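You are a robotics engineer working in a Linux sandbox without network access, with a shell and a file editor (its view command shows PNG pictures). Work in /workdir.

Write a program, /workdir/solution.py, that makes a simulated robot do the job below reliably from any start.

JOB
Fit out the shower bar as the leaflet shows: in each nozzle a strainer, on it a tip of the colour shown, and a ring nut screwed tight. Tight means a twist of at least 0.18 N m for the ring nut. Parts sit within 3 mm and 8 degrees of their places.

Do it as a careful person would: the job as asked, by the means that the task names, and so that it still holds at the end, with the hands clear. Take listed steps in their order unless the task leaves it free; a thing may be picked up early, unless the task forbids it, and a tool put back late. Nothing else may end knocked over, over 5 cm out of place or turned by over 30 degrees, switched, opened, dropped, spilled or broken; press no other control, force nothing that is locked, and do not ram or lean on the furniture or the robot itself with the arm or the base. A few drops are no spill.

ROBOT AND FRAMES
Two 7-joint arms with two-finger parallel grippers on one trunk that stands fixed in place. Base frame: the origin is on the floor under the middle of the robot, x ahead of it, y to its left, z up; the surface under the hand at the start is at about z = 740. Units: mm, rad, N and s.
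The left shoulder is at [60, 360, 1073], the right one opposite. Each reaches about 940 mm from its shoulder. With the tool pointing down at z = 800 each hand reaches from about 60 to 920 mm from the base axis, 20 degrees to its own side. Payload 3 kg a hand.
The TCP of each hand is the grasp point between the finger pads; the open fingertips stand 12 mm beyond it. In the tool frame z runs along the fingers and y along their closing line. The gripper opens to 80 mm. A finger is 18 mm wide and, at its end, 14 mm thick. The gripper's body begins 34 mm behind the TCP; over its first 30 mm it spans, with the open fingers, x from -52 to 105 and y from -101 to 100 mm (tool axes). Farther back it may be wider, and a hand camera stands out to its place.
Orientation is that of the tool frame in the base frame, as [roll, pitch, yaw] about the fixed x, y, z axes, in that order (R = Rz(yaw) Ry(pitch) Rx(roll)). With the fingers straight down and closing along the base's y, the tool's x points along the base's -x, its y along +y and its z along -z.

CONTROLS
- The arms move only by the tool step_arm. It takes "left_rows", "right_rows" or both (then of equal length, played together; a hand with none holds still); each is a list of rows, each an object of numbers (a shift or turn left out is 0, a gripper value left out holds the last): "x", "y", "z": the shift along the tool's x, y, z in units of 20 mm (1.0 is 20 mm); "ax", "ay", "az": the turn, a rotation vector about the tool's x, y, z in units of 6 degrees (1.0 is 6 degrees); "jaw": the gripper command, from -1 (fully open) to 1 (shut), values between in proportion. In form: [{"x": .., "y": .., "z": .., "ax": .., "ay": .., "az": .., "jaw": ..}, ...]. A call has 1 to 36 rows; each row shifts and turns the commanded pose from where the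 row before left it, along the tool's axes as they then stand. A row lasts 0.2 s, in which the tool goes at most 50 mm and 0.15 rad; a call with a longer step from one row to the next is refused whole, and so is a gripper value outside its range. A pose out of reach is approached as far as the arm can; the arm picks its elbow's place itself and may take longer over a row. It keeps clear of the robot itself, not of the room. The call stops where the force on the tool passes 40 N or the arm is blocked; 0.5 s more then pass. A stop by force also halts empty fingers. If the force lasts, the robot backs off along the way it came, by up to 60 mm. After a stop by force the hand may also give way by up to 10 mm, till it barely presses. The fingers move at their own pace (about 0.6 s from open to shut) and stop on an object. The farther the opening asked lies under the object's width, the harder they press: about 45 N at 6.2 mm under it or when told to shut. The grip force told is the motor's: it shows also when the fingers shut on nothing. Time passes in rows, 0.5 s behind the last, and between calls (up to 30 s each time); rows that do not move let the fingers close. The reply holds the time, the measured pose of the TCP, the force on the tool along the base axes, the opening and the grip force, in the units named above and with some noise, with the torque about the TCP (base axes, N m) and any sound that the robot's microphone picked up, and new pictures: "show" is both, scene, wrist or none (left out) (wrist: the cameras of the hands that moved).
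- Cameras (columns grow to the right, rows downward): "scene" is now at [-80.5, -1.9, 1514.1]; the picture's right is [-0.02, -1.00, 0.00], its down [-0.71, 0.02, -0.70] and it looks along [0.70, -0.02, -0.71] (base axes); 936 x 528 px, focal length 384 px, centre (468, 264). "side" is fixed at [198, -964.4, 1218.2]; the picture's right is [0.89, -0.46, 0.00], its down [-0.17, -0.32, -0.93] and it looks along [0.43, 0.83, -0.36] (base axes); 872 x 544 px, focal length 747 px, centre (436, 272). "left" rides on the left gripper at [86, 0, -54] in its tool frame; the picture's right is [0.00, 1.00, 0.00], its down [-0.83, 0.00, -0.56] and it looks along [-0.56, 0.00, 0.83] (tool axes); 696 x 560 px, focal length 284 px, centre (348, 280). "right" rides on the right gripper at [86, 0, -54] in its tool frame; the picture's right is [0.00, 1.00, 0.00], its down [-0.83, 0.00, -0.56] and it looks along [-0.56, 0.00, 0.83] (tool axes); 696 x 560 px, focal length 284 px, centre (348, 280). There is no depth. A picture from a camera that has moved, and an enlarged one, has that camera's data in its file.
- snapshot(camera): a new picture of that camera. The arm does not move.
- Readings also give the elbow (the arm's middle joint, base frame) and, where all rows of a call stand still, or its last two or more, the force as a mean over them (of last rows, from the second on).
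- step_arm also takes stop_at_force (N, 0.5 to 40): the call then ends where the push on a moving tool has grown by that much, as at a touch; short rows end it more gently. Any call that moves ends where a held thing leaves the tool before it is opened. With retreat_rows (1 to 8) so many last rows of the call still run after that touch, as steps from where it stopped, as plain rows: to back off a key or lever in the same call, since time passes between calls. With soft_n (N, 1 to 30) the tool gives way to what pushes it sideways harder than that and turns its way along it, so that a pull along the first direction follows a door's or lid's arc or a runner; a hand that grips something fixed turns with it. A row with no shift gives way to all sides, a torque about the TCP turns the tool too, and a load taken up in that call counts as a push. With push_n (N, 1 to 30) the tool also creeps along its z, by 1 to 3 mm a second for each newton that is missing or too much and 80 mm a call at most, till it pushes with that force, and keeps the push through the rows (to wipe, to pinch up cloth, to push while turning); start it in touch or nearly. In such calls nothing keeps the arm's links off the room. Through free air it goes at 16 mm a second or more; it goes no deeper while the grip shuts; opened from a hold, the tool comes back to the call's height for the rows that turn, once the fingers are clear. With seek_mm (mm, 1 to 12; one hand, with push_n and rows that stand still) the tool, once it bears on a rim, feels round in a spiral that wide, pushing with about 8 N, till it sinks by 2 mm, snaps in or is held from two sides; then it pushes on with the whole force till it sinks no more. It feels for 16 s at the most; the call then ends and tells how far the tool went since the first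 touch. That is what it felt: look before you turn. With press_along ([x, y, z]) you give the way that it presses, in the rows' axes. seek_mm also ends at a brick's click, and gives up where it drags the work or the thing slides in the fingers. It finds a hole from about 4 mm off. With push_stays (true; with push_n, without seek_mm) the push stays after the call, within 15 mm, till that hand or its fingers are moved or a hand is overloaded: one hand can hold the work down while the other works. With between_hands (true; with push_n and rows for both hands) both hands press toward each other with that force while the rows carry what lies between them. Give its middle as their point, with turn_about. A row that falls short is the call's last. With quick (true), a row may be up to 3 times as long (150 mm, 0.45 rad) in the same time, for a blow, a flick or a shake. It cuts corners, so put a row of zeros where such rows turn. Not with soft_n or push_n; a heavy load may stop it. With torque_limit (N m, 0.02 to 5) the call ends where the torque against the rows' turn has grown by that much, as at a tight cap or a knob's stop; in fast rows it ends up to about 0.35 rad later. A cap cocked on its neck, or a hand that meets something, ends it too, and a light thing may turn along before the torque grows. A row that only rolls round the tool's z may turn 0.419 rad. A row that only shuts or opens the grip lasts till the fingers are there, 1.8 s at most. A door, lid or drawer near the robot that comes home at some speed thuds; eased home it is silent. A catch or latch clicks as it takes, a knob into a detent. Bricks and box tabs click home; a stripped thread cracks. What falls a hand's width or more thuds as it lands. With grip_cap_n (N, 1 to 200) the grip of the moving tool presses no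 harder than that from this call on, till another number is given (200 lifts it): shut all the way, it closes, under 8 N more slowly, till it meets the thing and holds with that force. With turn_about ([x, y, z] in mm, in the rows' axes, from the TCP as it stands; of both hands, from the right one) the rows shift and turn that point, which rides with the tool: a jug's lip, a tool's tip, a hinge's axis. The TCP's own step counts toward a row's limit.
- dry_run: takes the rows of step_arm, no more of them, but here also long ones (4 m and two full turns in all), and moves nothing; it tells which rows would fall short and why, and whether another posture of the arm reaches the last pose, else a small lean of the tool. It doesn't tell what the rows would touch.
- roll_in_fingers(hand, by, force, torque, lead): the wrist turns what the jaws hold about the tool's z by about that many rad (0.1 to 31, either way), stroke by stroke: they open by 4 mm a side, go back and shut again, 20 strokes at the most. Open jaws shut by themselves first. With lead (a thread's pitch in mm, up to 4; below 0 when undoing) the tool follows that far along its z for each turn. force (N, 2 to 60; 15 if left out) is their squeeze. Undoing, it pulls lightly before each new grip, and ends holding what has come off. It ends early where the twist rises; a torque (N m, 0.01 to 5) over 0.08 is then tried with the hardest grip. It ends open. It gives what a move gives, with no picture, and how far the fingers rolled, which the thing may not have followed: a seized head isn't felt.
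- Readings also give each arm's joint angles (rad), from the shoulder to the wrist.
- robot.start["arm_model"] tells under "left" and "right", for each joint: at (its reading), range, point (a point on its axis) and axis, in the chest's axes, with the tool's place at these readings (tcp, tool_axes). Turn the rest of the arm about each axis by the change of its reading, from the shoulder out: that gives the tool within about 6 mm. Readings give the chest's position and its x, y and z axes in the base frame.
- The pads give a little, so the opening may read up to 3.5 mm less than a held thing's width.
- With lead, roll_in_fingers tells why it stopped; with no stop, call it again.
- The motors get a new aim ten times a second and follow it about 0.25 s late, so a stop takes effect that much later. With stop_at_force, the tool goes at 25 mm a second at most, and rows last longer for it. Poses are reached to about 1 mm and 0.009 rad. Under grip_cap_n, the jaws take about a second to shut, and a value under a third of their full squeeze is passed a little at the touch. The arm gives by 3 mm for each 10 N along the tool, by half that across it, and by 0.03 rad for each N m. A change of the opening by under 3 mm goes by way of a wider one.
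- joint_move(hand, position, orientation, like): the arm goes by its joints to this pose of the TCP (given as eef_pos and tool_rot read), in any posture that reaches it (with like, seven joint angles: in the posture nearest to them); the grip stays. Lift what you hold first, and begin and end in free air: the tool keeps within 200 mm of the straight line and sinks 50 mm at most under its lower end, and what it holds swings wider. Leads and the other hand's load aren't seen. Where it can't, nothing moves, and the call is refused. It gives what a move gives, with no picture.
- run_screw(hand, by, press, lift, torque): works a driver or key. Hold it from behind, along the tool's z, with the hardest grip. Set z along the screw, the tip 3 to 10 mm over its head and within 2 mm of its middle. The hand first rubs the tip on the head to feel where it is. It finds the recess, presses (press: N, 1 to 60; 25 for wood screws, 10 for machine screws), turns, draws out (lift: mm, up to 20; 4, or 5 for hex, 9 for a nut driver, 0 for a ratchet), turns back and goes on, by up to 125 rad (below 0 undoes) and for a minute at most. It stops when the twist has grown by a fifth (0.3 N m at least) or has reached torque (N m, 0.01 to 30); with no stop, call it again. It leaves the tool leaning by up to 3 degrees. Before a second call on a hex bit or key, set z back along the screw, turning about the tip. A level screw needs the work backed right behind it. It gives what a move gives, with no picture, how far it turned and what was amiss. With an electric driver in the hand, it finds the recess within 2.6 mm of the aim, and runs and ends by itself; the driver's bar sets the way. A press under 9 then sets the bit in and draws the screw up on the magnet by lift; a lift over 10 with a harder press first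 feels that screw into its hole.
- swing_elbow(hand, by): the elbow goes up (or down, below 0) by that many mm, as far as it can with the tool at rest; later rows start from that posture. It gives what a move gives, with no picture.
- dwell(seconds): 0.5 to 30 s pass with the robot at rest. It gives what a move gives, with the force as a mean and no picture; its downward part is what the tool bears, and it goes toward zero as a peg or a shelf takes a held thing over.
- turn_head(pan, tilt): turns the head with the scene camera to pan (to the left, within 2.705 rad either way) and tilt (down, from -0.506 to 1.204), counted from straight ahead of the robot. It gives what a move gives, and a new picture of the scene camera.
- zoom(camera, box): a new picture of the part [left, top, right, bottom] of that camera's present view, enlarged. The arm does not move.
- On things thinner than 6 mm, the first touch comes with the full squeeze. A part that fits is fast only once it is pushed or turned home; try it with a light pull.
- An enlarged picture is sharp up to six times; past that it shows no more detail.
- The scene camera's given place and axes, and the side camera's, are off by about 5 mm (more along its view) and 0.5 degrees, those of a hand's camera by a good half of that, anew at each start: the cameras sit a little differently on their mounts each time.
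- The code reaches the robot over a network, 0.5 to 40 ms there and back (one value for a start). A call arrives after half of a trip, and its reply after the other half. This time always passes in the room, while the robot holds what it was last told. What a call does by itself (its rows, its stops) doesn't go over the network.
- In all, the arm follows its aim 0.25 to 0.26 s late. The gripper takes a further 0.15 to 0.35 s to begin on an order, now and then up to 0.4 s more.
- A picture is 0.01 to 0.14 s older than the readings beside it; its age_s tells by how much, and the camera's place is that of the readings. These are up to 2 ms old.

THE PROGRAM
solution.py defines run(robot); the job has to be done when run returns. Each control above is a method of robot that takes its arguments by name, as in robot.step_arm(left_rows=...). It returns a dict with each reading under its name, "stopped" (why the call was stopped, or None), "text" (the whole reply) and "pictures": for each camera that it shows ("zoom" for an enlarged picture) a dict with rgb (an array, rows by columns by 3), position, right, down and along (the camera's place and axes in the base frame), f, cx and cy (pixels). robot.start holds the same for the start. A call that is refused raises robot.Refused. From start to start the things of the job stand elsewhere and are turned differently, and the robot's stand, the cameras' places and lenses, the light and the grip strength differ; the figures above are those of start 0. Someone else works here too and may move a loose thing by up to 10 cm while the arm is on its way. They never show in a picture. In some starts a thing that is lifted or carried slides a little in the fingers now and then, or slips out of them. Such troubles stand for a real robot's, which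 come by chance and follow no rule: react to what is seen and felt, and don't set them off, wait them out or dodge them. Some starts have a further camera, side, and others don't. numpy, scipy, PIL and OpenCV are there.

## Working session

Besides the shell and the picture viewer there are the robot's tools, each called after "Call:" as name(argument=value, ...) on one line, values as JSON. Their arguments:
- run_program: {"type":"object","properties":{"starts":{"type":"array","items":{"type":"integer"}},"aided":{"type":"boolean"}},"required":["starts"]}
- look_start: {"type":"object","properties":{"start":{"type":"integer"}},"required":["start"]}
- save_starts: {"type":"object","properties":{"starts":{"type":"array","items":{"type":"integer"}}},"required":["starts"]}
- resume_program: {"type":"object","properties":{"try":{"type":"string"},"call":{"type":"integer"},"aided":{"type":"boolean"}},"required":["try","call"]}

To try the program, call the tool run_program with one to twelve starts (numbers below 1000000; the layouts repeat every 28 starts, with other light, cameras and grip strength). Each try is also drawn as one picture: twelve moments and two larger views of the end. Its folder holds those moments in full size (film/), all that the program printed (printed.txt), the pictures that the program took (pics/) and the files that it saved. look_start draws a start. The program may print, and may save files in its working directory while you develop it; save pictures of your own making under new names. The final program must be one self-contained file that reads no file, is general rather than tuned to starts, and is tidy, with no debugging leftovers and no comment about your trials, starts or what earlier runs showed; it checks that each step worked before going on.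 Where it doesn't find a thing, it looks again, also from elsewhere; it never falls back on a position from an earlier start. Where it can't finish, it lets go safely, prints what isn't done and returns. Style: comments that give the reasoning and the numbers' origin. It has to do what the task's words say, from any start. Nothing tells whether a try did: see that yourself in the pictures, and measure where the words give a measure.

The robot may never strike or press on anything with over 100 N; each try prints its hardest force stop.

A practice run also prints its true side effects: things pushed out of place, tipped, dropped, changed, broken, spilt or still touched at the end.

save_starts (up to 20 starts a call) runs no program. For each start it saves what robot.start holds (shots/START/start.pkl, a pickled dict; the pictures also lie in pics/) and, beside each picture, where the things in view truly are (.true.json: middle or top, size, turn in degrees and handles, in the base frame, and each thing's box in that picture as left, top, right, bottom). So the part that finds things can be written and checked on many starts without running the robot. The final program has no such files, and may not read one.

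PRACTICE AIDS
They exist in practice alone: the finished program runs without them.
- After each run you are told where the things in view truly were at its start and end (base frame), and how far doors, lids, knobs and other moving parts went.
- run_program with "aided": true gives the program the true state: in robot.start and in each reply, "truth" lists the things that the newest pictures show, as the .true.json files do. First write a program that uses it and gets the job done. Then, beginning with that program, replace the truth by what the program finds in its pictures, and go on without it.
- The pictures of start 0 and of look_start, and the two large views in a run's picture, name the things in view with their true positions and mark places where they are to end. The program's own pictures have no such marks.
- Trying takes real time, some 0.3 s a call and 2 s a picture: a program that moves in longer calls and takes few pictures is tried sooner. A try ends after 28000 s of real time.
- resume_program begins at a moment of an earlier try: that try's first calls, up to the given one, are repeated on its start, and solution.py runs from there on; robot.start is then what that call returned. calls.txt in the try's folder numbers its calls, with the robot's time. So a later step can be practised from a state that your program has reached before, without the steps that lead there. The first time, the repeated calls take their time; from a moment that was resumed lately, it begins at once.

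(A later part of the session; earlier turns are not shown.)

```bash
cd /workdir && sed -n '1,200p' runs/013_start1/log.txt | cut -c1-215 | awk 'NR>14 && NR<62'; echo ......; grep -n "screw 0" runs/013_start1/log.txt | head -1
```

```text
  41.8  route l [757.5 -43.2 881.2] y50 l20 err [ 0.1 -0.3  0.3] q [ 0.7  1.1 -0.3  0.8 -0.1  1.2  1.5] elb -14
  47.4  route l [757.4 -42.7 882.3] y-110 l20 err [ 0.2 -1.  -0.7] q [ 0.2  1.2  0.6  0.8 -0.2  1.2 -1.4] elb 35
  49.7  route l [731.3 -27.7 882.5] y-110 l-20 err [ 1.2 -1.   0.1] q [ 0.5  1.1  0.3  0.9 -0.6  1.4 -1.1] elb 21
  49.7  cal left [ 0.59 -2.62 -3.64] [ 0.27 -0.3   0.02] [ 0.46 -1.25 -0.49] -0.18 n 15 med 0.049 max 0.16 off [-0.68  1.25  0.49] bias [-0.1  -0.47 -0.2 ]
  49.7  update + green[786. 130.]/4 green[716. 114.]/4 green[705. -24.]/3 green[645. -68.]/3 green[ 606. -136.]/3 red[ 714. -391.]/4 red[ 626. -275.]/3 yellow[ 644. -573.]/3 yellow[558. -74.]/3 blue[ 678. -159.]/3 b
  49.7  bar Fixture(centre=array([ 769.69, -119.06,  740.  ]), angle=np.float64(0.0017625747268870187)) leaflet Fixture(centre=array([869.69,  -2.  , 740.  ]), angle=np.float64(-0.07853981633974483)) holder Fixture(
  49.7  search
  54.7   route l [ 440.  400. 1020.] y0 l0 err [-1.6 -1.5 -0.8] q [-0.1 -0.4  0.1  2.7  0.   0.9 -0.1] elb -8
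  57.8   route r [ 600.    0. 1000.] y34 l0 err [-0.2 -0.2  0.4] q [ 0.6  0.4 -0.   1.8  0.   1.  -0. ] elb 5
  61.1   route r [ 440. -400. 1020.] y0 l0 err [-0.9 -1.3 -0.5] q [ 0.3 -0.5 -0.4  2.7 -0.2  0.9  0.1] elb -59
  64.2   route l [ 599.4   30.6 1000. ] y-31 l0 err [ 1.2 -0.9 -0.9] q [ 0.2  0.4  0.4  1.8 -0.1  1.   0.1] elb 29
  64.2   update + black[ 506. -365.]/3 -
  64.2  fetch Move(1.0 left green [786.3 129.2 740. ] t0.0 pick [786.3 129.2 773. ] y-60 l0 op 36 put [769.4  20.9 824.5] y-30 l0 noz 4)
  67.7   route l [786.3 129.2 864. ] y-60 l0 err [ 0.2 -1.5 -0.7] q [ 0.1  1.   0.3  1.2 -0.3  1.1 -0.6] elb 36
  69.3   #1 fetch green [786.7 129.5 740. ] t0.0 d [ 0.02  0.09 -0.01] s 0.54 truth [ 0.3 -0.5 -0.1] t0
  76.2   play 1 {'grip_cap_n': 20} [787.2 129.5 773.5] y-60 l0 err [ 0.6  0.  -0.5] w 20.8 F [-0.3  0.1  2.1] M [-0.03  0.   -0.02] 
  76.2   #2 fetch green [787.8 129.7 740. ] t0.9 d [ 1.17  0.23 -0.02] s 0.51 truth [ 0.4 -0.8 -0.1] t0
  77.6  fit
  80.5   route l [769.6  20.6 871.2] y-30 l-1 err [ 0.9 -0.2 -0.7] q [ 0.3  1.1  0.2  0.9 -0.2  1.2 -0. ] elb 16
  80.5   #3 check_grip green [770.5  20.5 836.8] t0.0 d [ 0.2  -0.17 -0.13] s 0.49 truth [ 0.6 -0.5  0. ] t1
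  80.5   #4 fit steel [769.5  20.8 808. ] t0.0 d [ 0.07 -0.18  0.01] s 0.48 
  87.0   play 19 {'stop_at_force': 3.5} [769.1  20.3 825. ] y-30 l-1 err [ 0.5 -0.4 -1.4] w 20.8 F [-0.1 -0.8 -1.4] M [-0.02 -0.01 -0.01] 
  87.0   let_go
  89.5   #5 fit green [768.7  20.9 785.8] t0.3 d [-0.84  0.02  0.32] s 0.62 truth [ 1.2 -0.8  0. ] t0
  89.5  fetch Move(0.8 right green [ 606.7 -136.3  740. ] t0.0 pick [ 606.7 -136.3  773. ] y15 l0 op 36 put [ 769.9 -259.1  824.5] y15 l0 noz 0)
  93.7   route l [ 440.  400. 1020.] y0 l0 err [-1.  -1.6 -0.9] q [-0.2 -0.4  0.1  2.7  0.   0.9 -0.1] elb -10
  97.1   route r [ 606.7 -136.3  864. ] y15 l0 err [-1.2 -1.4  0.8] q [ 0.6  0.4 -0.2  2.1  0.1  0.6  0. ] elb 20
  98.7   #6 fetch green [ 606.7 -136.1  740. ] t0.0 d [0.1  0.17 0.01] s 0.57 truth [ 0.3 -0.9 -0.2] t0
 104.1   play 1 {'grip_cap_n': 20} [ 606.3 -135.7  772.1] y15 l-0 err [-0.4 -0.6 -0.9] w 21.1 F [-0.3 -0.2  0. ] M [ 0.01 -0.02 -0.02] 
 104.1   #7 fetch green [ 606.8 -135.5  740. ] t0.7 d [ 0.1   0.6  -0.03] s 0.56 truth [ 0.4 -0.5 -0.1] t0
 105.5  fit
 108.9   route r [ 770.  -258.9  870.1] y15 l-1 err [-0.4 -0.9  0.6] q [ 0.3  0.8 -0.2  1.5  0.2  0.9 -0.2] elb 22
 108.9   #8 check_grip green [ 770.1 -259.6  838.4] t0.0 d [ 0.3   0.13 -0.11] s 0.47 truth [ 0.1 -0.3 -0.5] t1
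 108.9   #9 fit steel [ 770. -259.  808.] t0.2 d [0.09 0.1  0.02] s 0.49 
 115.6   play 20 {'stop_at_force': 3.5} [ 769.3 -258.9  822.6] y15 l-1 err [-0.5 -0.9 -1.4] w 21.1 F [ 0.1  0.1 -0.7] M [-0.05 -0.02  0.04] 
 115.6   let_go
 118.0   #10 fit green [ 769.2 -258.8  786.1] t0.6 d [-0.63  0.35  0.59] s 0.59 truth [ 0.6 -0.2 -0.2] t0
 118.0  fetch Move(0.8 right green [644.4 -69.2 740. ] t0.0 pick [644.4 -69.2 773. ] y30 l0 op 36 put [ 769.8 -189.1  824.5] y15 l0 noz 1)
 121.0   route r [644.4 -69.2 864. ] y30 l0 err [-0.7 -1.2 -0.1] q [ 0.6  0.6 -0.1  1.8  0.1  0.8 -0.1] elb 14
 122.6   #11 fetch green [645.  -68.8 740. ] t0.0 d [-0.03  0.12  0.01] s 0.53 truth [ 1.  -0.2 -0.2] t0
 130.3   play 1 {'grip_cap_n': 20} [645.4 -68.5 772.7] y30 l-0 err [-0.6 -0.7 -1.3] w 21.2 F [-0.7 -0.2  0. ] M [ 0.02 -0.01 -0.01] 
 130.3   #12 fetch green [645.3 -68.8 740. ] t0.5 d [ 0.24  0.   -0.  ] s 0.55 truth [ 0.9 -0.1 -0.2] t0
 131.8  fit
 134.9   route r [ 770.6 -188.8  870.9] y15 l-1 err [ 0.5 -1.5 -1.9] q [ 0.4  0.8 -0.2  1.4  0.1  1.  -0.1] elb 23
 134.9   #13 check_grip green [ 770.8 -190.2  835.9] t0.0 d [ 0.32  0.09 -0.08] s 0.48 truth [ 0.4 -0.6 -0.1] t0
 134.9   #14 fit steel [ 769.7 -188.9  808. ] t0.2 d [-0.14  0.21  0.02] s 0.47 
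 142.3   play 20 {'stop_at_force': 3.5} [ 770.1 -189.2  824.3] y15 l-1 err [-0.2 -1.4 -2.1] w 21.2 F [-0.5 -0.9  0.2] M [ 0.02  0.02 -0.01] 
......
163: 346.9  screw 0
```

```bash
cd /workdir && awk '/screw 0/{c++} c>=1 && c<=3' runs/013_start1/log.txt | cut -c1-260 | head -40; tail -1 runs/013_start1/log.txt
```

```text
 346.9  screw 0
 353.2   route r [ 769.9 -259.1  855.7] y193 l0 err [-1.5  1.  -0.3] q [-0.1  0.8  0.3  1.5 -0.3  0.9 -3.1] elb -49
 357.3   play 1 {'grip_cap_n': 15} [ 769.6 -259.2  824.8] y193 l-0 err [-1.3  0.9 -0. ] w 35.7 F [ 0.5  0.7 -0.1] M [ 0.01  0.   -0.02] 
 365.6   play 35 {'torque_limit': 0.14} [ 769.3 -259.   823.2] y-87 l0 err [-1.6  1.1 -0.1] w 35.5 F [1.  0.1 0.1] M [-0.04 -0.01 -0.03] 
 379.0   play 1 {'grip_cap_n': 15} [ 769.9 -259.   823.2] y193 l-0 err [-2.   1.1  1.9] w 36.3 F [0.1 0.  1. ] M [-0.01 -0.03 -0.01] 
 386.6   play 35 {'torque_limit': 0.14} [ 769.4 -258.6  821.6] y-87 l-0 err [-2.5  1.5  1.9] w 36.3 F [-2.4  0.8  0. ] M [0.02 0.01 0.03] 
 399.4   play 1 {'grip_cap_n': 15} [ 769.9 -259.2  821.4] y193 l-0 err [-1.   0.9  4.7] w 36.0 F [0.3 0.9 0.1] M [ 0.01 -0.01  0.01] 
 404.4   play 35 {'torque_limit': 0.14} [ 769.  -259.3  820.5] y27 l0 err [-1.9  0.8  4.8] w 35.7 F [ 0.6 -0.4  0.4] M [0.05 0.02 0.03] stopped in row 23 (right hand): the torque grew by the amount asked; the commanded po
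 408.9   play 1 {'grip_cap_n': 35} [ 770.  -259.1  820.4] y27 l0 err [-0.9 -0.  -0.4] w 35.6 F [-1.   2.1 -0.3] M [0.03 0.02 0.1 ] 
 412.1   play 30 {'torque_limit': 0.36} [ 770.  -259.1  820.4] y21 l-0 err [-0.9 -0.  -0.4] w 35.6 F [-2.   2.1  0.2] M [ 0.09 -0.06  0.04] stopped in row 6 (right hand): the torque grew by the amount asked; the commanded pos
 414.8   #57 screw black [ 770.  -258.9  798.3] t0.4 d [ 0.05  0.16 -0.4 ] s 0.39 truth [ 0.1 -1.   0.9] t0
 414.8  PRINT nut 1 is not home: 2.0 turns, 0.06 N m
 414.8  free_hands
 414.8  screw 0
 421.5   route r [ 769.9 -259.1  855.7] y193 l0 err [ 0.3  0.1 -0.2] q [-0.1  0.8  0.3  1.5 -0.3  0.9 -3.1] elb -46
 425.7   play 1 {'grip_cap_n': 15} [ 769.5 -259.1  825. ] y193 l0 err [ 0.6 -0.   0.2] w 36.2 F [-0.4  0.5 -0.7] M [ 0.09  0.   -0.03] 
 426.4   play 35 {'torque_limit': 0.14} [ 769.6 -259.1  824.9] y193 l0 err [ 0.7 -0.   1.6] w 36.3 F [-0.2 -1.4  0. ] M [-0.13 -0.04 -0.08] stopped in row 2 (right hand): the torque grew by the amount asked; the commanded pos
 430.1   play 1 {'grip_cap_n': 35} [ 769.6 -259.1  824.9] y193 l0 err [-0.3 -0.   0.1] w 36.0 F [ 0.1 -0.4  0. ] M [ 0.   -0.05  0.04] 
 435.1   play 30 {'torque_limit': 0.36} [ 769.8 -259.2  824.9] y173 l0 err [-0.1 -0.1  0.1] w 35.2 F [-0.9  0.2  0.5] M [-0.13  0.11 -0.21] stopped in row 19 (right hand): the torque grew by the amount asked; the commanded po
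 437.5   #58 screw black [ 769.7 -258.9  798.3] t0.5 d [-0.22  0.13 -0.42] s 0.43 truth [ 0.2 -1.2  0.9] t0
 437.5  PRINT nut 1 is not home: 0.0 turns, 0.25 N m
 437.5  free_hands
 437.5  screw 0
 439.6   route r [ 769.9 -259.1  855.7] y193 l0 err [-0.2  0.4  0.5] q [-0.1  0.8  0.3  1.5 -0.3  0.9 -3.1] elb -44
 443.8   play 1 {'grip_cap_n': 15} [ 770.2 -259.1  825.1] y193 l0 err [ 0.3 -0.   0.3] w 36.3 F [ 0.4 -1.  -0.5] M [ 0.06  0.04 -0.11] 
 444.6   play 35 {'torque_limit': 0.14} [ 770.2 -259.1  825. ] y192 l0 err [ 0.3 -0.   1.7] w 36.3 F [ 0.4 -1.2  0. ] M [ 0.16  0.   -0.06] stopped in row 2 (right hand): the torque grew by the amount asked; the commanded pos
 447.9   play 1 {'grip_cap_n': 35} [ 770.2 -259.1  825.1] y192 l0 err [ 0.3 -0.   0.3] w 36.0 F [ 0.9 -0.3 -0.2] M [-0.03  0.09 -0.01] 
 452.9   play 30 {'torque_limit': 0.36} [ 769.7 -259.1  825.1] y173 l-0 err [-0.2 -0.   0.3] w 35.1 F [-1.   0.2  0.4] M [ 0.13 -0.11 -0.23] stopped in row 19 (right hand): the torque grew by the amount asked; the commanded po
 455.4   #59 screw black [ 769.7 -259.   798.7] t0.3 d [-0.19  0.03 -0.03] s 0.43 truth [ 0.2 -1.   0.5] t0
 455.4  PRINT nut 1 is not home: 0.0 turns, 0.22 N m
 455.4  free_hands
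1516.8  real 1756 cpu 29
```

```bash
cd /workdir && for s in 1 0; do grep -E "route|play" runs/013_start$s/log.txt | awk '$1<415' | sed -E 's/^ *([0-9.]+) +(route .|play [0-9]+).*err (\[[^]]*\]).*/\1 \2 \3/' | tr -s ' ' | tr '\n' ';' | cut -c1-3600; echo; done; grep -h route runs/013_start*/log.txt | sed -E 's/.*elb //' | sort -n | sed -n '1p;$p'
```

```text
1.8 route r [ 0.1 -1.7 -0.3];3.3 route l [-0.7 -0.5 1.3];6.3 route l [-0.6 -0.7 0.9];8.2 route r [ 0.1 -1.4 -0.8];10.8 route r [-1. 0.2 1.2];14.8 route r [-0.5 0.5 0.2];17.2 route r [ 0.1 -0.8 -0. ];22.8 route r [-0.4 -0.5 0.5];25.2 route r [-0.5 -1.5 0.1];28.7 route r [-0.5 -1. -0.6];32.2 route l [0.2 0. 2.1];34.6 route l [-0.9 1.3 0.5];39.4 route l [0.2 0.1 0.3];41.8 route l [ 0.1 -0.3 0.3];47.4 route l [ 0.2 -1. -0.7];49.7 route l [ 1.2 -1. 0.1];54.7 route l [-1.6 -1.5 -0.8];57.8 route r [-0.2 -0.2 0.4];61.1 route r [-0.9 -1.3 -0.5];64.2 route l [ 1.2 -0.9 -0.9];67.7 route l [ 0.2 -1.5 -0.7];76.2 play 1 [ 0.6 0. -0.5];80.5 route l [ 0.9 -0.2 -0.7];87.0 play 19 [ 0.5 -0.4 -1.4];93.7 route l [-1. -1.6 -0.9];97.1 route r [-1.2 -1.4 0.8];104.1 play 1 [-0.4 -0.6 -0.9];108.9 route r [-0.4 -0.9 0.6];115.6 play 20 [-0.5 -0.9 -1.4];121.0 route r [-0.7 -1.2 -0.1];130.3 play 1 [-0.6 -0.7 -1.3];134.9 route r [ 0.5 -1.5 -1.9];142.3 play 20 [-0.2 -1.4 -2.1];147.1 route r [-0.7 -1.9 -2.7];154.6 play 1 [-0.6 -0.9 -1.9];158.8 route r [-1.7 -1.3 -2.9];166.0 play 20 [-0.7 -1. -3.1];171.8 route r [-2.7 -0.6 -3.2];174.9 route l [-1.1 -0.5 -1.3];182.0 play 1 [-0.6 -0.6 -0.7];186.6 route l [-0.4 -0.2 -0.6];194.0 play 20 [-1. -0.6 -0.1];200.8 route l [-0.7 -0.2 -0.3];203.4 route r [-2.1 -1. -3.2];211.3 play 1 [-2.4 -1.3 -3.1];215.2 route r [-1.2 -1.4 -2.6];219.3 play 8 [-1.7 -0.8 -3.6];224.7 route r [-2.1 -1.7 -2.4];234.1 play 1 [-2.4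 -0.4 -3.1];239.0 route r [-1.9 -0.8 -3.3];243.6 play 8 [-2.4 -1.3 -0.9];250.9 route r [ 4.2 0.4 -4.2];260.9 play 1 [ 3.1 -0.4 -2.3];266.2 route r [ 2.1 -0. -0.2];270.6 play 7 [ 1.6 -0.3 1.9];276.2 route r [-0.6 0.4 -1.1];284.9 play 1 [-0.1 0.9 -1.4];289.2 route r [ 0. -0.3 -1.1];292.6 play 7 [-0.2 -0.1 -1.2];297.6 route r [-0.6 -0.7 -1.6];306.5 play 1 [-0. 0.7 -2. ];310.2 route r [-0.3 0.5 -1.3];314.5 play 8 [-0.5 0.5 -1.4];320.8 route r [-0.7 -0.2 -0.9];328.0 play 1 [-0.1 0.1 -1.9];332.6 route r [-0.5 0.3 -1.9];344.4 play 38 [ 0.2 0.2 -3.4];353.2 route r [-1.5 1. -0.3];357.3 play 1 [-1.3 0.9 -0. ];365.6 play 35 [-1.6 1.1 -0.1];379.0 play 1 [-2. 1.1 1.9];386.6 play 35 [-2.5 1.5 1.9];399.4 play 1 [-1. 0.9 4.7];404.4 play 35 [-1.9 0.8 4.8];408.9 play 1 [-0.9 -0. -0.4];412.1 play 30 [-0.9 -0. -0.4];

1.6 route r [ 0.3 0.6 -1.3];3.1 route l [-0.4 -1. -0.5];6.0 route l [ 0.7 1.3 -1. ];7.9 route r [-1. 1.8 -1.6];10.5 route r [ 0.8 1.2 -1.1];14.4 route r [0.3 0.3 0.5];16.8 route r [0.3 0. 0. ];22.3 route r [ 0.6 0.6 -1.4];24.7 route r [ 0. 1.1 -0.3];28.2 route r [ 0.2 0.6 -1.3];31.8 route l [ 0.9 -0.6 -2.6];34.3 route l [ 0.6 0.4 -0. ];39.5 route l [-0.2 0. -1.7];41.8 route l [ 0. -0.6 -0.4];47.4 route l [-0.2 -0.8 -1. ];49.8 route l [ 0.1 -1.1 -1.2];54.9 route l [ 2.2 -1.2 -2.1];58.5 route r [ 1.7 2. -1. ];62.8 route r [ 0.3 1.1 -0.4];68.4 route r [ 0.7 0.7 -0.4];78.2 play 1 [ 0.7 0.6 -0.8];84.6 route r [-1.3 1.3 0.8];92.1 play 9 [0.6 1.5 1.1];98.4 route r [ 1.2 -0.9 -2. ];109.2 play 1 [-1.1 -0.6 -0.4];114.0 route r [-1.4 0.5 0.1];120.7 play 20 [-0.9 -0.7 -0.4];125.6 route r [-1. 1.9 2.2];133.7 play 1 [-0.1 0.1 -1.2];138.6 route r [ 0.9 1.7 -1.1];143.5 play 20 [-1. -0.3 6. ];151.6 play 21 [-0.6 -0.8 0. ];157.8 route r [-1.1 0.9 2.4];161.5 route l [ 3.9 -2.7 -4.2];170.8 play 1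 [ 3.8 -2.8 -1. ];175.9 route l [ 2.1 -3.6 0.7];182.5 play 19 [ 3.3 -3.4 0.6];186.8 route l [ 2.5 -2.1 0.6];195.0 play 1 [ 2.8 -3.8 0.3];199.5 route l [ 2.8 -5.5 0.3];207.1 play 20 [ 2.8 -3.7 5.1];212.8 play 20 [-0.9 -0.6 14.1];221.4 play 20 [0.4 0.7 0. ];226.2 route l [ 1.4 -1.4 0.4];234.9 play 1 [ 1.1 -0.1 -0.7];239.8 route l [ 0.6 -0.2 0.9];247.9 play 20 [ 0.6 0.2 -0.7];252.7 route l [ 3.1 -0.3 0.2];262.5 play 1 [ 0.7 -0.1 0.5];267.1 route l [ 1. -0.1 -0.1];272.7 play 8 [ 1. -0.4 -1.1];278.8 route l [-1.2 -0.4 -2.7];281.3 route r [0.2 1.5 1.4];289.8 play 1 [-0.9 -0. 2.5];293.5 route r [-1. -1. 2.5];300.6 play 8 [-0.8 0.1 1.8];306.2 route r [-0.9 0.3 0.7];315.1 play 1 [-0.6 -0. 1.6];319.8 route r [0.7 0.7 1. ];324.2 play 9 [ 0.3 -0.3 1. ];329.9 route r [-2.1 1.3 0. ];333.9 route l [ 0.6 -0.5 -1.2];347.2 play 1 [ 0.7 -0.5 -0.1];351.8 route l [ 2.3 -0.4 -1.1];356.5 play 7 [ 1.2 0.1 -1.1];362.6 route l [ 1.4 2.5 -0.7];366.4 route r [-1.9 -0. 1.7];375.5 play 1 [-0.7 0.4 1. ];379.8 route r [-0.4 -0.9 -0.1];384.7 play 8 [-0.6 -0.5 2.2];391.8 route r [-0.8 -1.9 1.5];399.9 play 1 [-2.2 -0.8 1.2];404.8 route r [-1.9 -2.2 2.5];

-72
70
```

```bash
cd /workdir && grep -hE "^ *[0-9.]+ +#" runs/013_start*/log.txt | grep -v screw | awk '{k=$3" "$4; for(i=1;i<=NF;i++) if($i=="s") {v=$(i+1)}; n[k]++; if(!(k in mn)||v<mn[k]) mn[k]=v; sum[k]+=v} END{for(k in n) print k, n[k], mn[k], sum[k]/n[k]}' | sort; grep -h "stop_at_force" runs/013_start*/log.txt | grep stopped | cut -c1-200; grep -hE "search|examine|update" runs/013_start*/log.txt | cut -c1-150
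```

```text
check_grip black 14 0.43 0.523571
check_grip blue 2 0.53 0.535
check_grip green 13 0.41 0.474615
check_grip red 4 0.53 0.555
check_grip yellow 5 0.52 0.554
examine black 1 0.00 0
examine yellow 1 0.67 0.67
fetch black 32 0.01 0.420625
fetch blue 4 0.51 0.585
fetch green 20 0.49 0.5505
fetch red 8 0.49 0.55125
fetch yellow 10 0.02 0.473
fit black 10 0.40 0.442
fit blue 4 0.61 0.6175
fit green 20 0.51 0.5755
fit red 8 0.59 0.61
fit steel 13 0.44 0.486923
fit yellow 12 0.64 0.651667
  92.1   play 9 {'stop_at_force': 2.5} [521.1 120.1 760.1] y-0 l-0 err [0.6 1.5 1.1] w 15.4 F [ 0.2 -1.1  1.2] M [-0.02 -0.01 -0.01] stopped in row 9 (right hand): the force on the tool changed by as 
 143.5   play 20 {'stop_at_force': 3.5} [ 769.4 -139.7  829.6] y15 l-1 err [-1.  -0.3  6. ] w 21.1 F [ 1.2  0.8 -0.9] M [ 0.02 -0.05  0.  ] stopped in row 15 (right hand): the force on the tool change
 207.1   play 20 {'stop_at_force': 3.5} [770.3  -0.4 829.3] y-30 l6 err [ 2.8 -3.7  5.1] w 20.9 F [0.9 0.3 0.8] M [ 0.02 -0.03 -0.02] stopped in row 18 (left hand): the force on the tool changed by as
 212.8   play 20 {'stop_at_force': 3.5} [771.8   0.9 839. ] y-30 l2 err [-0.9 -0.6 14.1] w 20.9 F [-0.1  0.4  0.5] M [-0.01 -0.01 -0.03] stopped in row 9 (left hand): the force on the tool changed by 
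 546.1   play 38 {'stop_at_force': 3.5} [ 770.1 -139.3  825.1] y15 l-0 err [-1.   0.6 -0.1] w 35.1 F [ 0.1  0.5 -0.1] M [ 0.03 -0.01 -0.01] stopped in row 2 (right hand): the force on the tool changed
1480.4   play 39 {'stop_at_force': 3.5} [770.2  70.7 823.8] y-15 l-1 err [-0.7 -0.2 -1.9] w 36.2 F [-1.7 -1.9 -0.9] M [-0.03  0.    0.02] stopped in row 3 (left hand): the force on the tool changed by
1717.5   play 39 {'stop_at_force': 3.5} [770.2   0.8 824.2] y-30 l7 err [ 0.8  0.6 -0.5] w 36.0 F [-1.1  0.7  0.6] M [0.01 0.01 0.02] stopped in row 3 (left hand): the force on the tool changed by as 
 243.6   play 8 {'stop_at_force': 3.5} [769.5  21.5 839.6] y30 l7 err [-2.4 -1.3 -0.9] w 15.1 F [ 0.2 -0.7 -0.7] M [ 0.   -0.01  0.02] stopped in row 7 (right hand): the force on the tool changed by a
 270.6   play 7 {'stop_at_force': 3.5} [ 771.3 -189.8  840.5] y15 l-0 err [ 1.6 -0.3  1.9] w 15.0 F [-0.9 -0.9 -1.2] M [ 0.01  0.   -0.02] stopped in row 7 (right hand): the force on the tool changed 
 344.4   play 38 {'stop_at_force': 3.5} [ 769.7 -259.3  825.2] y15 l-0 err [ 0.2  0.2 -3.4] w 35.6 F [ 0.9 -0.2  0. ] M [ 0.   -0.01 -0.02] stopped in row 2 (right hand): the force on the tool changed
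 603.2   play 38 {'stop_at_force': 3.5} [ 770.4 -188.4  828.9] y0 l1 err [-0.6 -0.3  2.8] w 36.0 F [-0.3 -0.6 -0.4] M [-0.01  0.01  0.01] stopped in row 2 (right hand): the force on the tool changed b
 615.8   play 39 {'stop_at_force': 3.5} [ 770.2 -188.6  828.6] y-0 l0 err [0.6 0.4 2.7] w 36.0 F [-0.2  0.5  0.1] M [-0.01  0.02  0.01] stopped in row 3 (right hand): the force on the tool changed by 
 626.7   play 38 {'stop_at_force': 3.5} [ 772.1 -188.7  830.1] y-0 l0 err [0.5 0.1 3.6] w 36.0 F [ 0.1 -0.4  0.4] M [ 0.01 -0.02  0.04] stopped in row 36 (right hand): the force on the tool changed by
 638.5   play 39 {'stop_at_force': 3.5} [ 770.4 -189.8  828.1] y0 l1 err [ 0.5 -0.7  2.3] w 36.0 F [-0.5  0.3 -0.2] M [-0.01  0.    0.  ] stopped in row 3 (right hand): the force on the tool changed b
 651.2   play 39 {'stop_at_force': 3.5} [ 770.4 -189.1  825.9] y0 l1 err [-0.2 -0.7  0.3] w 36.1 F [-0.2  0.2 -0.8] M [ 0.03  0.   -0.01] stopped in row 3 (right hand): the force on the tool changed b
1074.5   play 38 {'stop_at_force': 3.5} [ 770.  -119.1  826.8] y15 l0 err [0.3 0.8 0.5] w 35.0 F [-0.7  0.1  0.4] M [ 0.    0.01 -0.04] stopped in row 2 (right hand): the force on the tool changed by 
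1278.6   play 39 {'stop_at_force': 3.5} [769.7  20.8 824.8] y30 l7 err [-1.9  0.1 -0.3] w 36.2 F [-3.9 -0.4  0.4] M [ 0.04  0.05 -0.02] stopped in row 3 (right hand): the force on the tool changed by 
  49.8  update + green[806. 192.]/4 green[722. 179.]/4 green[633. -22.]/3 green[555.  -8.]/3 red[ 667. -250.]/3 red[ 611. -130.]/3 yellow[ 826. -219.]
  49.8  update + green[535. 268.]/3 black[ 507. -103.]/3 -
  49.8  examine yellow [ 826.5 -219.   740. ] t0.0
  62.8   #1 examine yellow [ 822.4 -214.   739.8] t0.2 d [-4.08  4.98 -0.17] s 0.67 truth [-0.4 -1.   0.2] t0
1668.5   examine black [ 503.2 -112.1  740. ] t0.0
1681.9    #148 examine black [ 507.4 -114.6  743.7] t1.8 d [ 4.19 -2.49  3.71] s 0.00 truth [-50.1  18.4  -3.5] t0
  49.7  update + green[786. 130.]/4 green[716. 114.]/4 green[705. -24.]/3 green[645. -68.]/3 green[ 606. -136.]/3 red[ 714. -391.]/4 red[ 626. -275.]/
  49.7  search
  64.2   update + black[ 506. -365.]/3 -
```

```bash
cd /workdir && awk '$1>568 && $1<660' runs/013_start1/log.txt | cut -c1-175; awk '$1>188 && $1<226' runs/013_start0/log.txt | cut -c1-175
```

```text
 571.9   play 30 {'torque_limit': 0.36} [ 769.6 -259.1  825. ] y166 l0 err [-0.3 -0.   0.2] w 35.2 F [-0.3 -0.4  0.3] M [ 0.1  -0.13 -0.23] stopped in row 26 (right hand): the
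 574.1   #65 screw black [ 769.8 -258.9  798.5] t0.2 d [-0.19  0.18 -0.23] s 0.39 truth [ 0.2 -1.1  0.7] t0
 574.1  fetch Move(0.8 right black [ 664.3 -469.9  740. ] t0.0 pick [ 664.3 -469.9  762. ] y-15 l0 op 49 put [ 769.8 -189.1  825.8] y0 l0 noz 1)
 580.3   route r [ 664.3 -469.9  864. ] y-15 l0 err [0.1 0.  0.7] q [ 0.1  0.5 -0.3  2.   0.2  0.7 -0.1] elb 37
 581.9   #66 fetch black [ 664.  -469.5  740. ] t0.1 d [-0.28  0.37  0.  ] s 0.56 truth [ 0.  -0.5  0.2] t0
 581.9   #67 fetch black [ 664.  -469.5  765.6] t179.9 d [-0.   -0.   -0.02] s 0.33 truth [ 0.  -0.5  0.2] t0
 587.4   play 1 {'grip_cap_n': 20} [ 663.7 -470.3  762.5] y-15 l0 err [ 0.7 -0.8  0.5] w 36.0 F [ 0.9 -0.4 -0.1] M [-0.02 -0.01 -0.02] 
 587.4   #68 fetch black [ 663.4 -469.7  740. ] t0.2 d [-0.56 -0.21  0.01] s 0.53 truth [ 0.5 -1.2  0.2] t0
 588.8  fit
 592.1   route r [ 770.5 -189.3  891. ] y0 l0 err [-0.3  0.3  0.4] q [ 0.4  0.8 -0.2  1.4  0.1  1.   0.2] elb 21
 592.1   #69 check_grip black [ 770.4 -189.2  869.1] t0.0 d [-0.13 -0.1   0.03] s 0.57 truth [ 0.7 -0.7  0.1] t1
 592.1   #70 fit yellow [ 770.2 -189.5  816.7] t0.2 d [ 0.13 -0.1   0.  ] s 0.64 truth [-0.3 -0.5  0.3] t0
 603.2   play 38 {'stop_at_force': 3.5} [ 770.4 -188.4  828.9] y0 l1 err [-0.6 -0.3  2.8] w 36.0 F [-0.3 -0.6 -0.4] M [-0.01  0.01  0.01] stopped in row 2 (right hand): the fo
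 604.7   #71 check_grip black [ 770.3 -188.9  869.7] t0.0 d [-0.04 -0.02  0.  ] s 0.54 truth [ 0.7 -0.2 -0.5] t1
 604.7   #72 fit yellow [ 770.8 -188.6  816.7] t0.2 d [0.71 0.85 0.01] s 0.64 truth [ 0.2 -0.4  0.3] t0
 615.8   play 39 {'stop_at_force': 3.5} [ 770.2 -188.6  828.6] y-0 l0 err [0.6 0.4 2.7] w 36.0 F [-0.2  0.5  0.1] M [-0.01  0.02  0.01] stopped in row 3 (right hand): the forc
 617.3   #73 check_grip black [ 770.6 -189.   868.3] t0.0 d [-0.06 -0.    0.02] s 0.56 truth [ 0.4 -1.1 -0.1] t1
 617.3   #74 fit yellow [ 770.6 -188.4  816.7] t0.2 d [0.5  1.03 0.  ] s 0.64 truth [ 0.4 -0.6  0.3] t0
 626.7   play 38 {'stop_at_force': 3.5} [ 772.1 -188.7  830.1] y-0 l0 err [0.5 0.1 3.6] w 36.0 F [ 0.1 -0.4  0.4] M [ 0.01 -0.02  0.04] stopped in row 36 (right hand): the for
 628.2   #75 check_grip black [ 771.5 -188.5  868.9] t0.0 d [-0.1   0.02 -0.  ] s 0.53 truth [ 0.4 -0.5  0.3] t0
 628.2   #76 fit yellow [ 770.9 -188.8  816.7] t0.2 d [0.87 0.63 0.01] s 0.64 truth [ 0.  -0.2  0.3] t0
 638.5   play 39 {'stop_at_force': 3.5} [ 770.4 -189.8  828.1] y0 l1 err [ 0.5 -0.7  2.3] w 36.0 F [-0.5  0.3 -0.2] M [-0.01  0.    0.  ] stopped in row 3 (right hand): the fo
 640.0   #77 check_grip black [ 769.4 -188.   869.2] t0.0 d [-0.02  0.01  0.01] s 0.55 truth [ 0.7 -0.  -0. ] t1
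 640.0   #78 fit yellow [ 770.8 -189.3  816.7] t0.3 d [0.76 0.15 0.01] s 0.66 truth [ 0.1 -0.7  0.3] t0
 651.2   play 39 {'stop_at_force': 3.5} [ 770.4 -189.1  825.9] y0 l1 err [-0.2 -0.7  0.3] w 36.1 F [-0.2  0.2 -0.8] M [ 0.03  0.   -0.01] stopped in row 3 (right hand): the fo
 651.2   let_go
 653.4   #79 fit black [ 769.5 -189.2  802.8] t0.3 d [-0.63 -0.72  0.03] s 0.51 truth [ 0.5 -0.7  0.4] t0
 653.4  screw 1
 188.4   #22 fetch green [805.8 192.6 740. ] t0.1 d [ 0.33 -0.15 -0.01] s 0.56 truth [-0.8 -0.6 -0.1] t0
 195.0   play 1 {'grip_cap_n': 20} [805.6 192.8 773.3] y-15 l7 err [ 2.8 -3.8  0.3] w 20.9 F [0.1 0.4 0.5] M [ 0.02 -0.01  0.02] 
 195.0   #23 fetch green [805.9 193.3 740. ] t0.9 d [ 0.13  0.73 -0.04] s 0.55 truth [-0.7 -0.3 -0.1] t0
 196.4  fit
 199.5   route l [770.9   0.7 871.3] y-30 l7 err [ 2.8 -5.5  0.3] q [ 0.3  1.   0.3  1.1 -0.3  1.   0.1] elb 28
 199.5   #24 check_grip green [774.4  -4.2 837.9] t1.1 d [ 0.45 -0.26 -0.17] s 0.41 truth [-0.9 -0.8  0.9] t1
 199.5   #25 fit steel [770.6   1.1 808. ] t0.0 d [-0.54  0.07  0.01] s 0.52 
 207.1   play 20 {'stop_at_force': 3.5} [770.3  -0.4 829.3] y-30 l6 err [ 2.8 -3.7  5.1] w 20.9 F [0.9 0.3 0.8] M [ 0.02 -0.03 -0.02] stopped in row 18 (left hand): the force 
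 208.4   #26 check_grip green [771.   -0.6 839.1] t3.1 d [ 1.46 -0.85  0.04] s 0.50 truth [-1.1 -0.8 -0.2] t3
 208.4   #27 fit steel [770.9   1.  808. ] t0.1 d [-0.22 -0.05  0.01] s 0.52 
 212.8   play 20 {'stop_at_force': 3.5} [771.8   0.9 839. ] y-30 l2 err [-0.9 -0.6 14.1] w 20.9 F [-0.1  0.4  0.5] M [-0.01 -0.01 -0.03] stopped in row 9 (left hand): the forc
 214.1   #28 check_grip green [772.6   2.7 838.5] t0.0 d [ 0.05 -0.09 -0.03] s 0.50 truth [-1.4 -0.5  0.4] t1
 214.1   #29 fit steel [770.9   1.1 808. ] t0.1 d [-0.18 -0.01  0.01] s 0.54 
 221.4   play 20 {'stop_at_force': 3.5} [771.1  -0.4 825. ] y-30 l2 err [0.4 0.7 0. ] w 20.9 F [ 0.1 -0.1  0.7] M [ 0.02  0.   -0.02] 
 221.4   let_go
 224.1   #30 fit green [771.1   1.3 785.7] t0.2 d [-0.63  1.01  0.24] s 0.61 truth [-1.  -0.4  0.1] t0
 224.1  fetch Move(3.7 left green [721.3 179.1 740. ] t0.0 pick [721.3 179.1 773. ] y-15 l14 op 36 put [770.8 -68.9 824.5] y-30 l14 noz 2)
```

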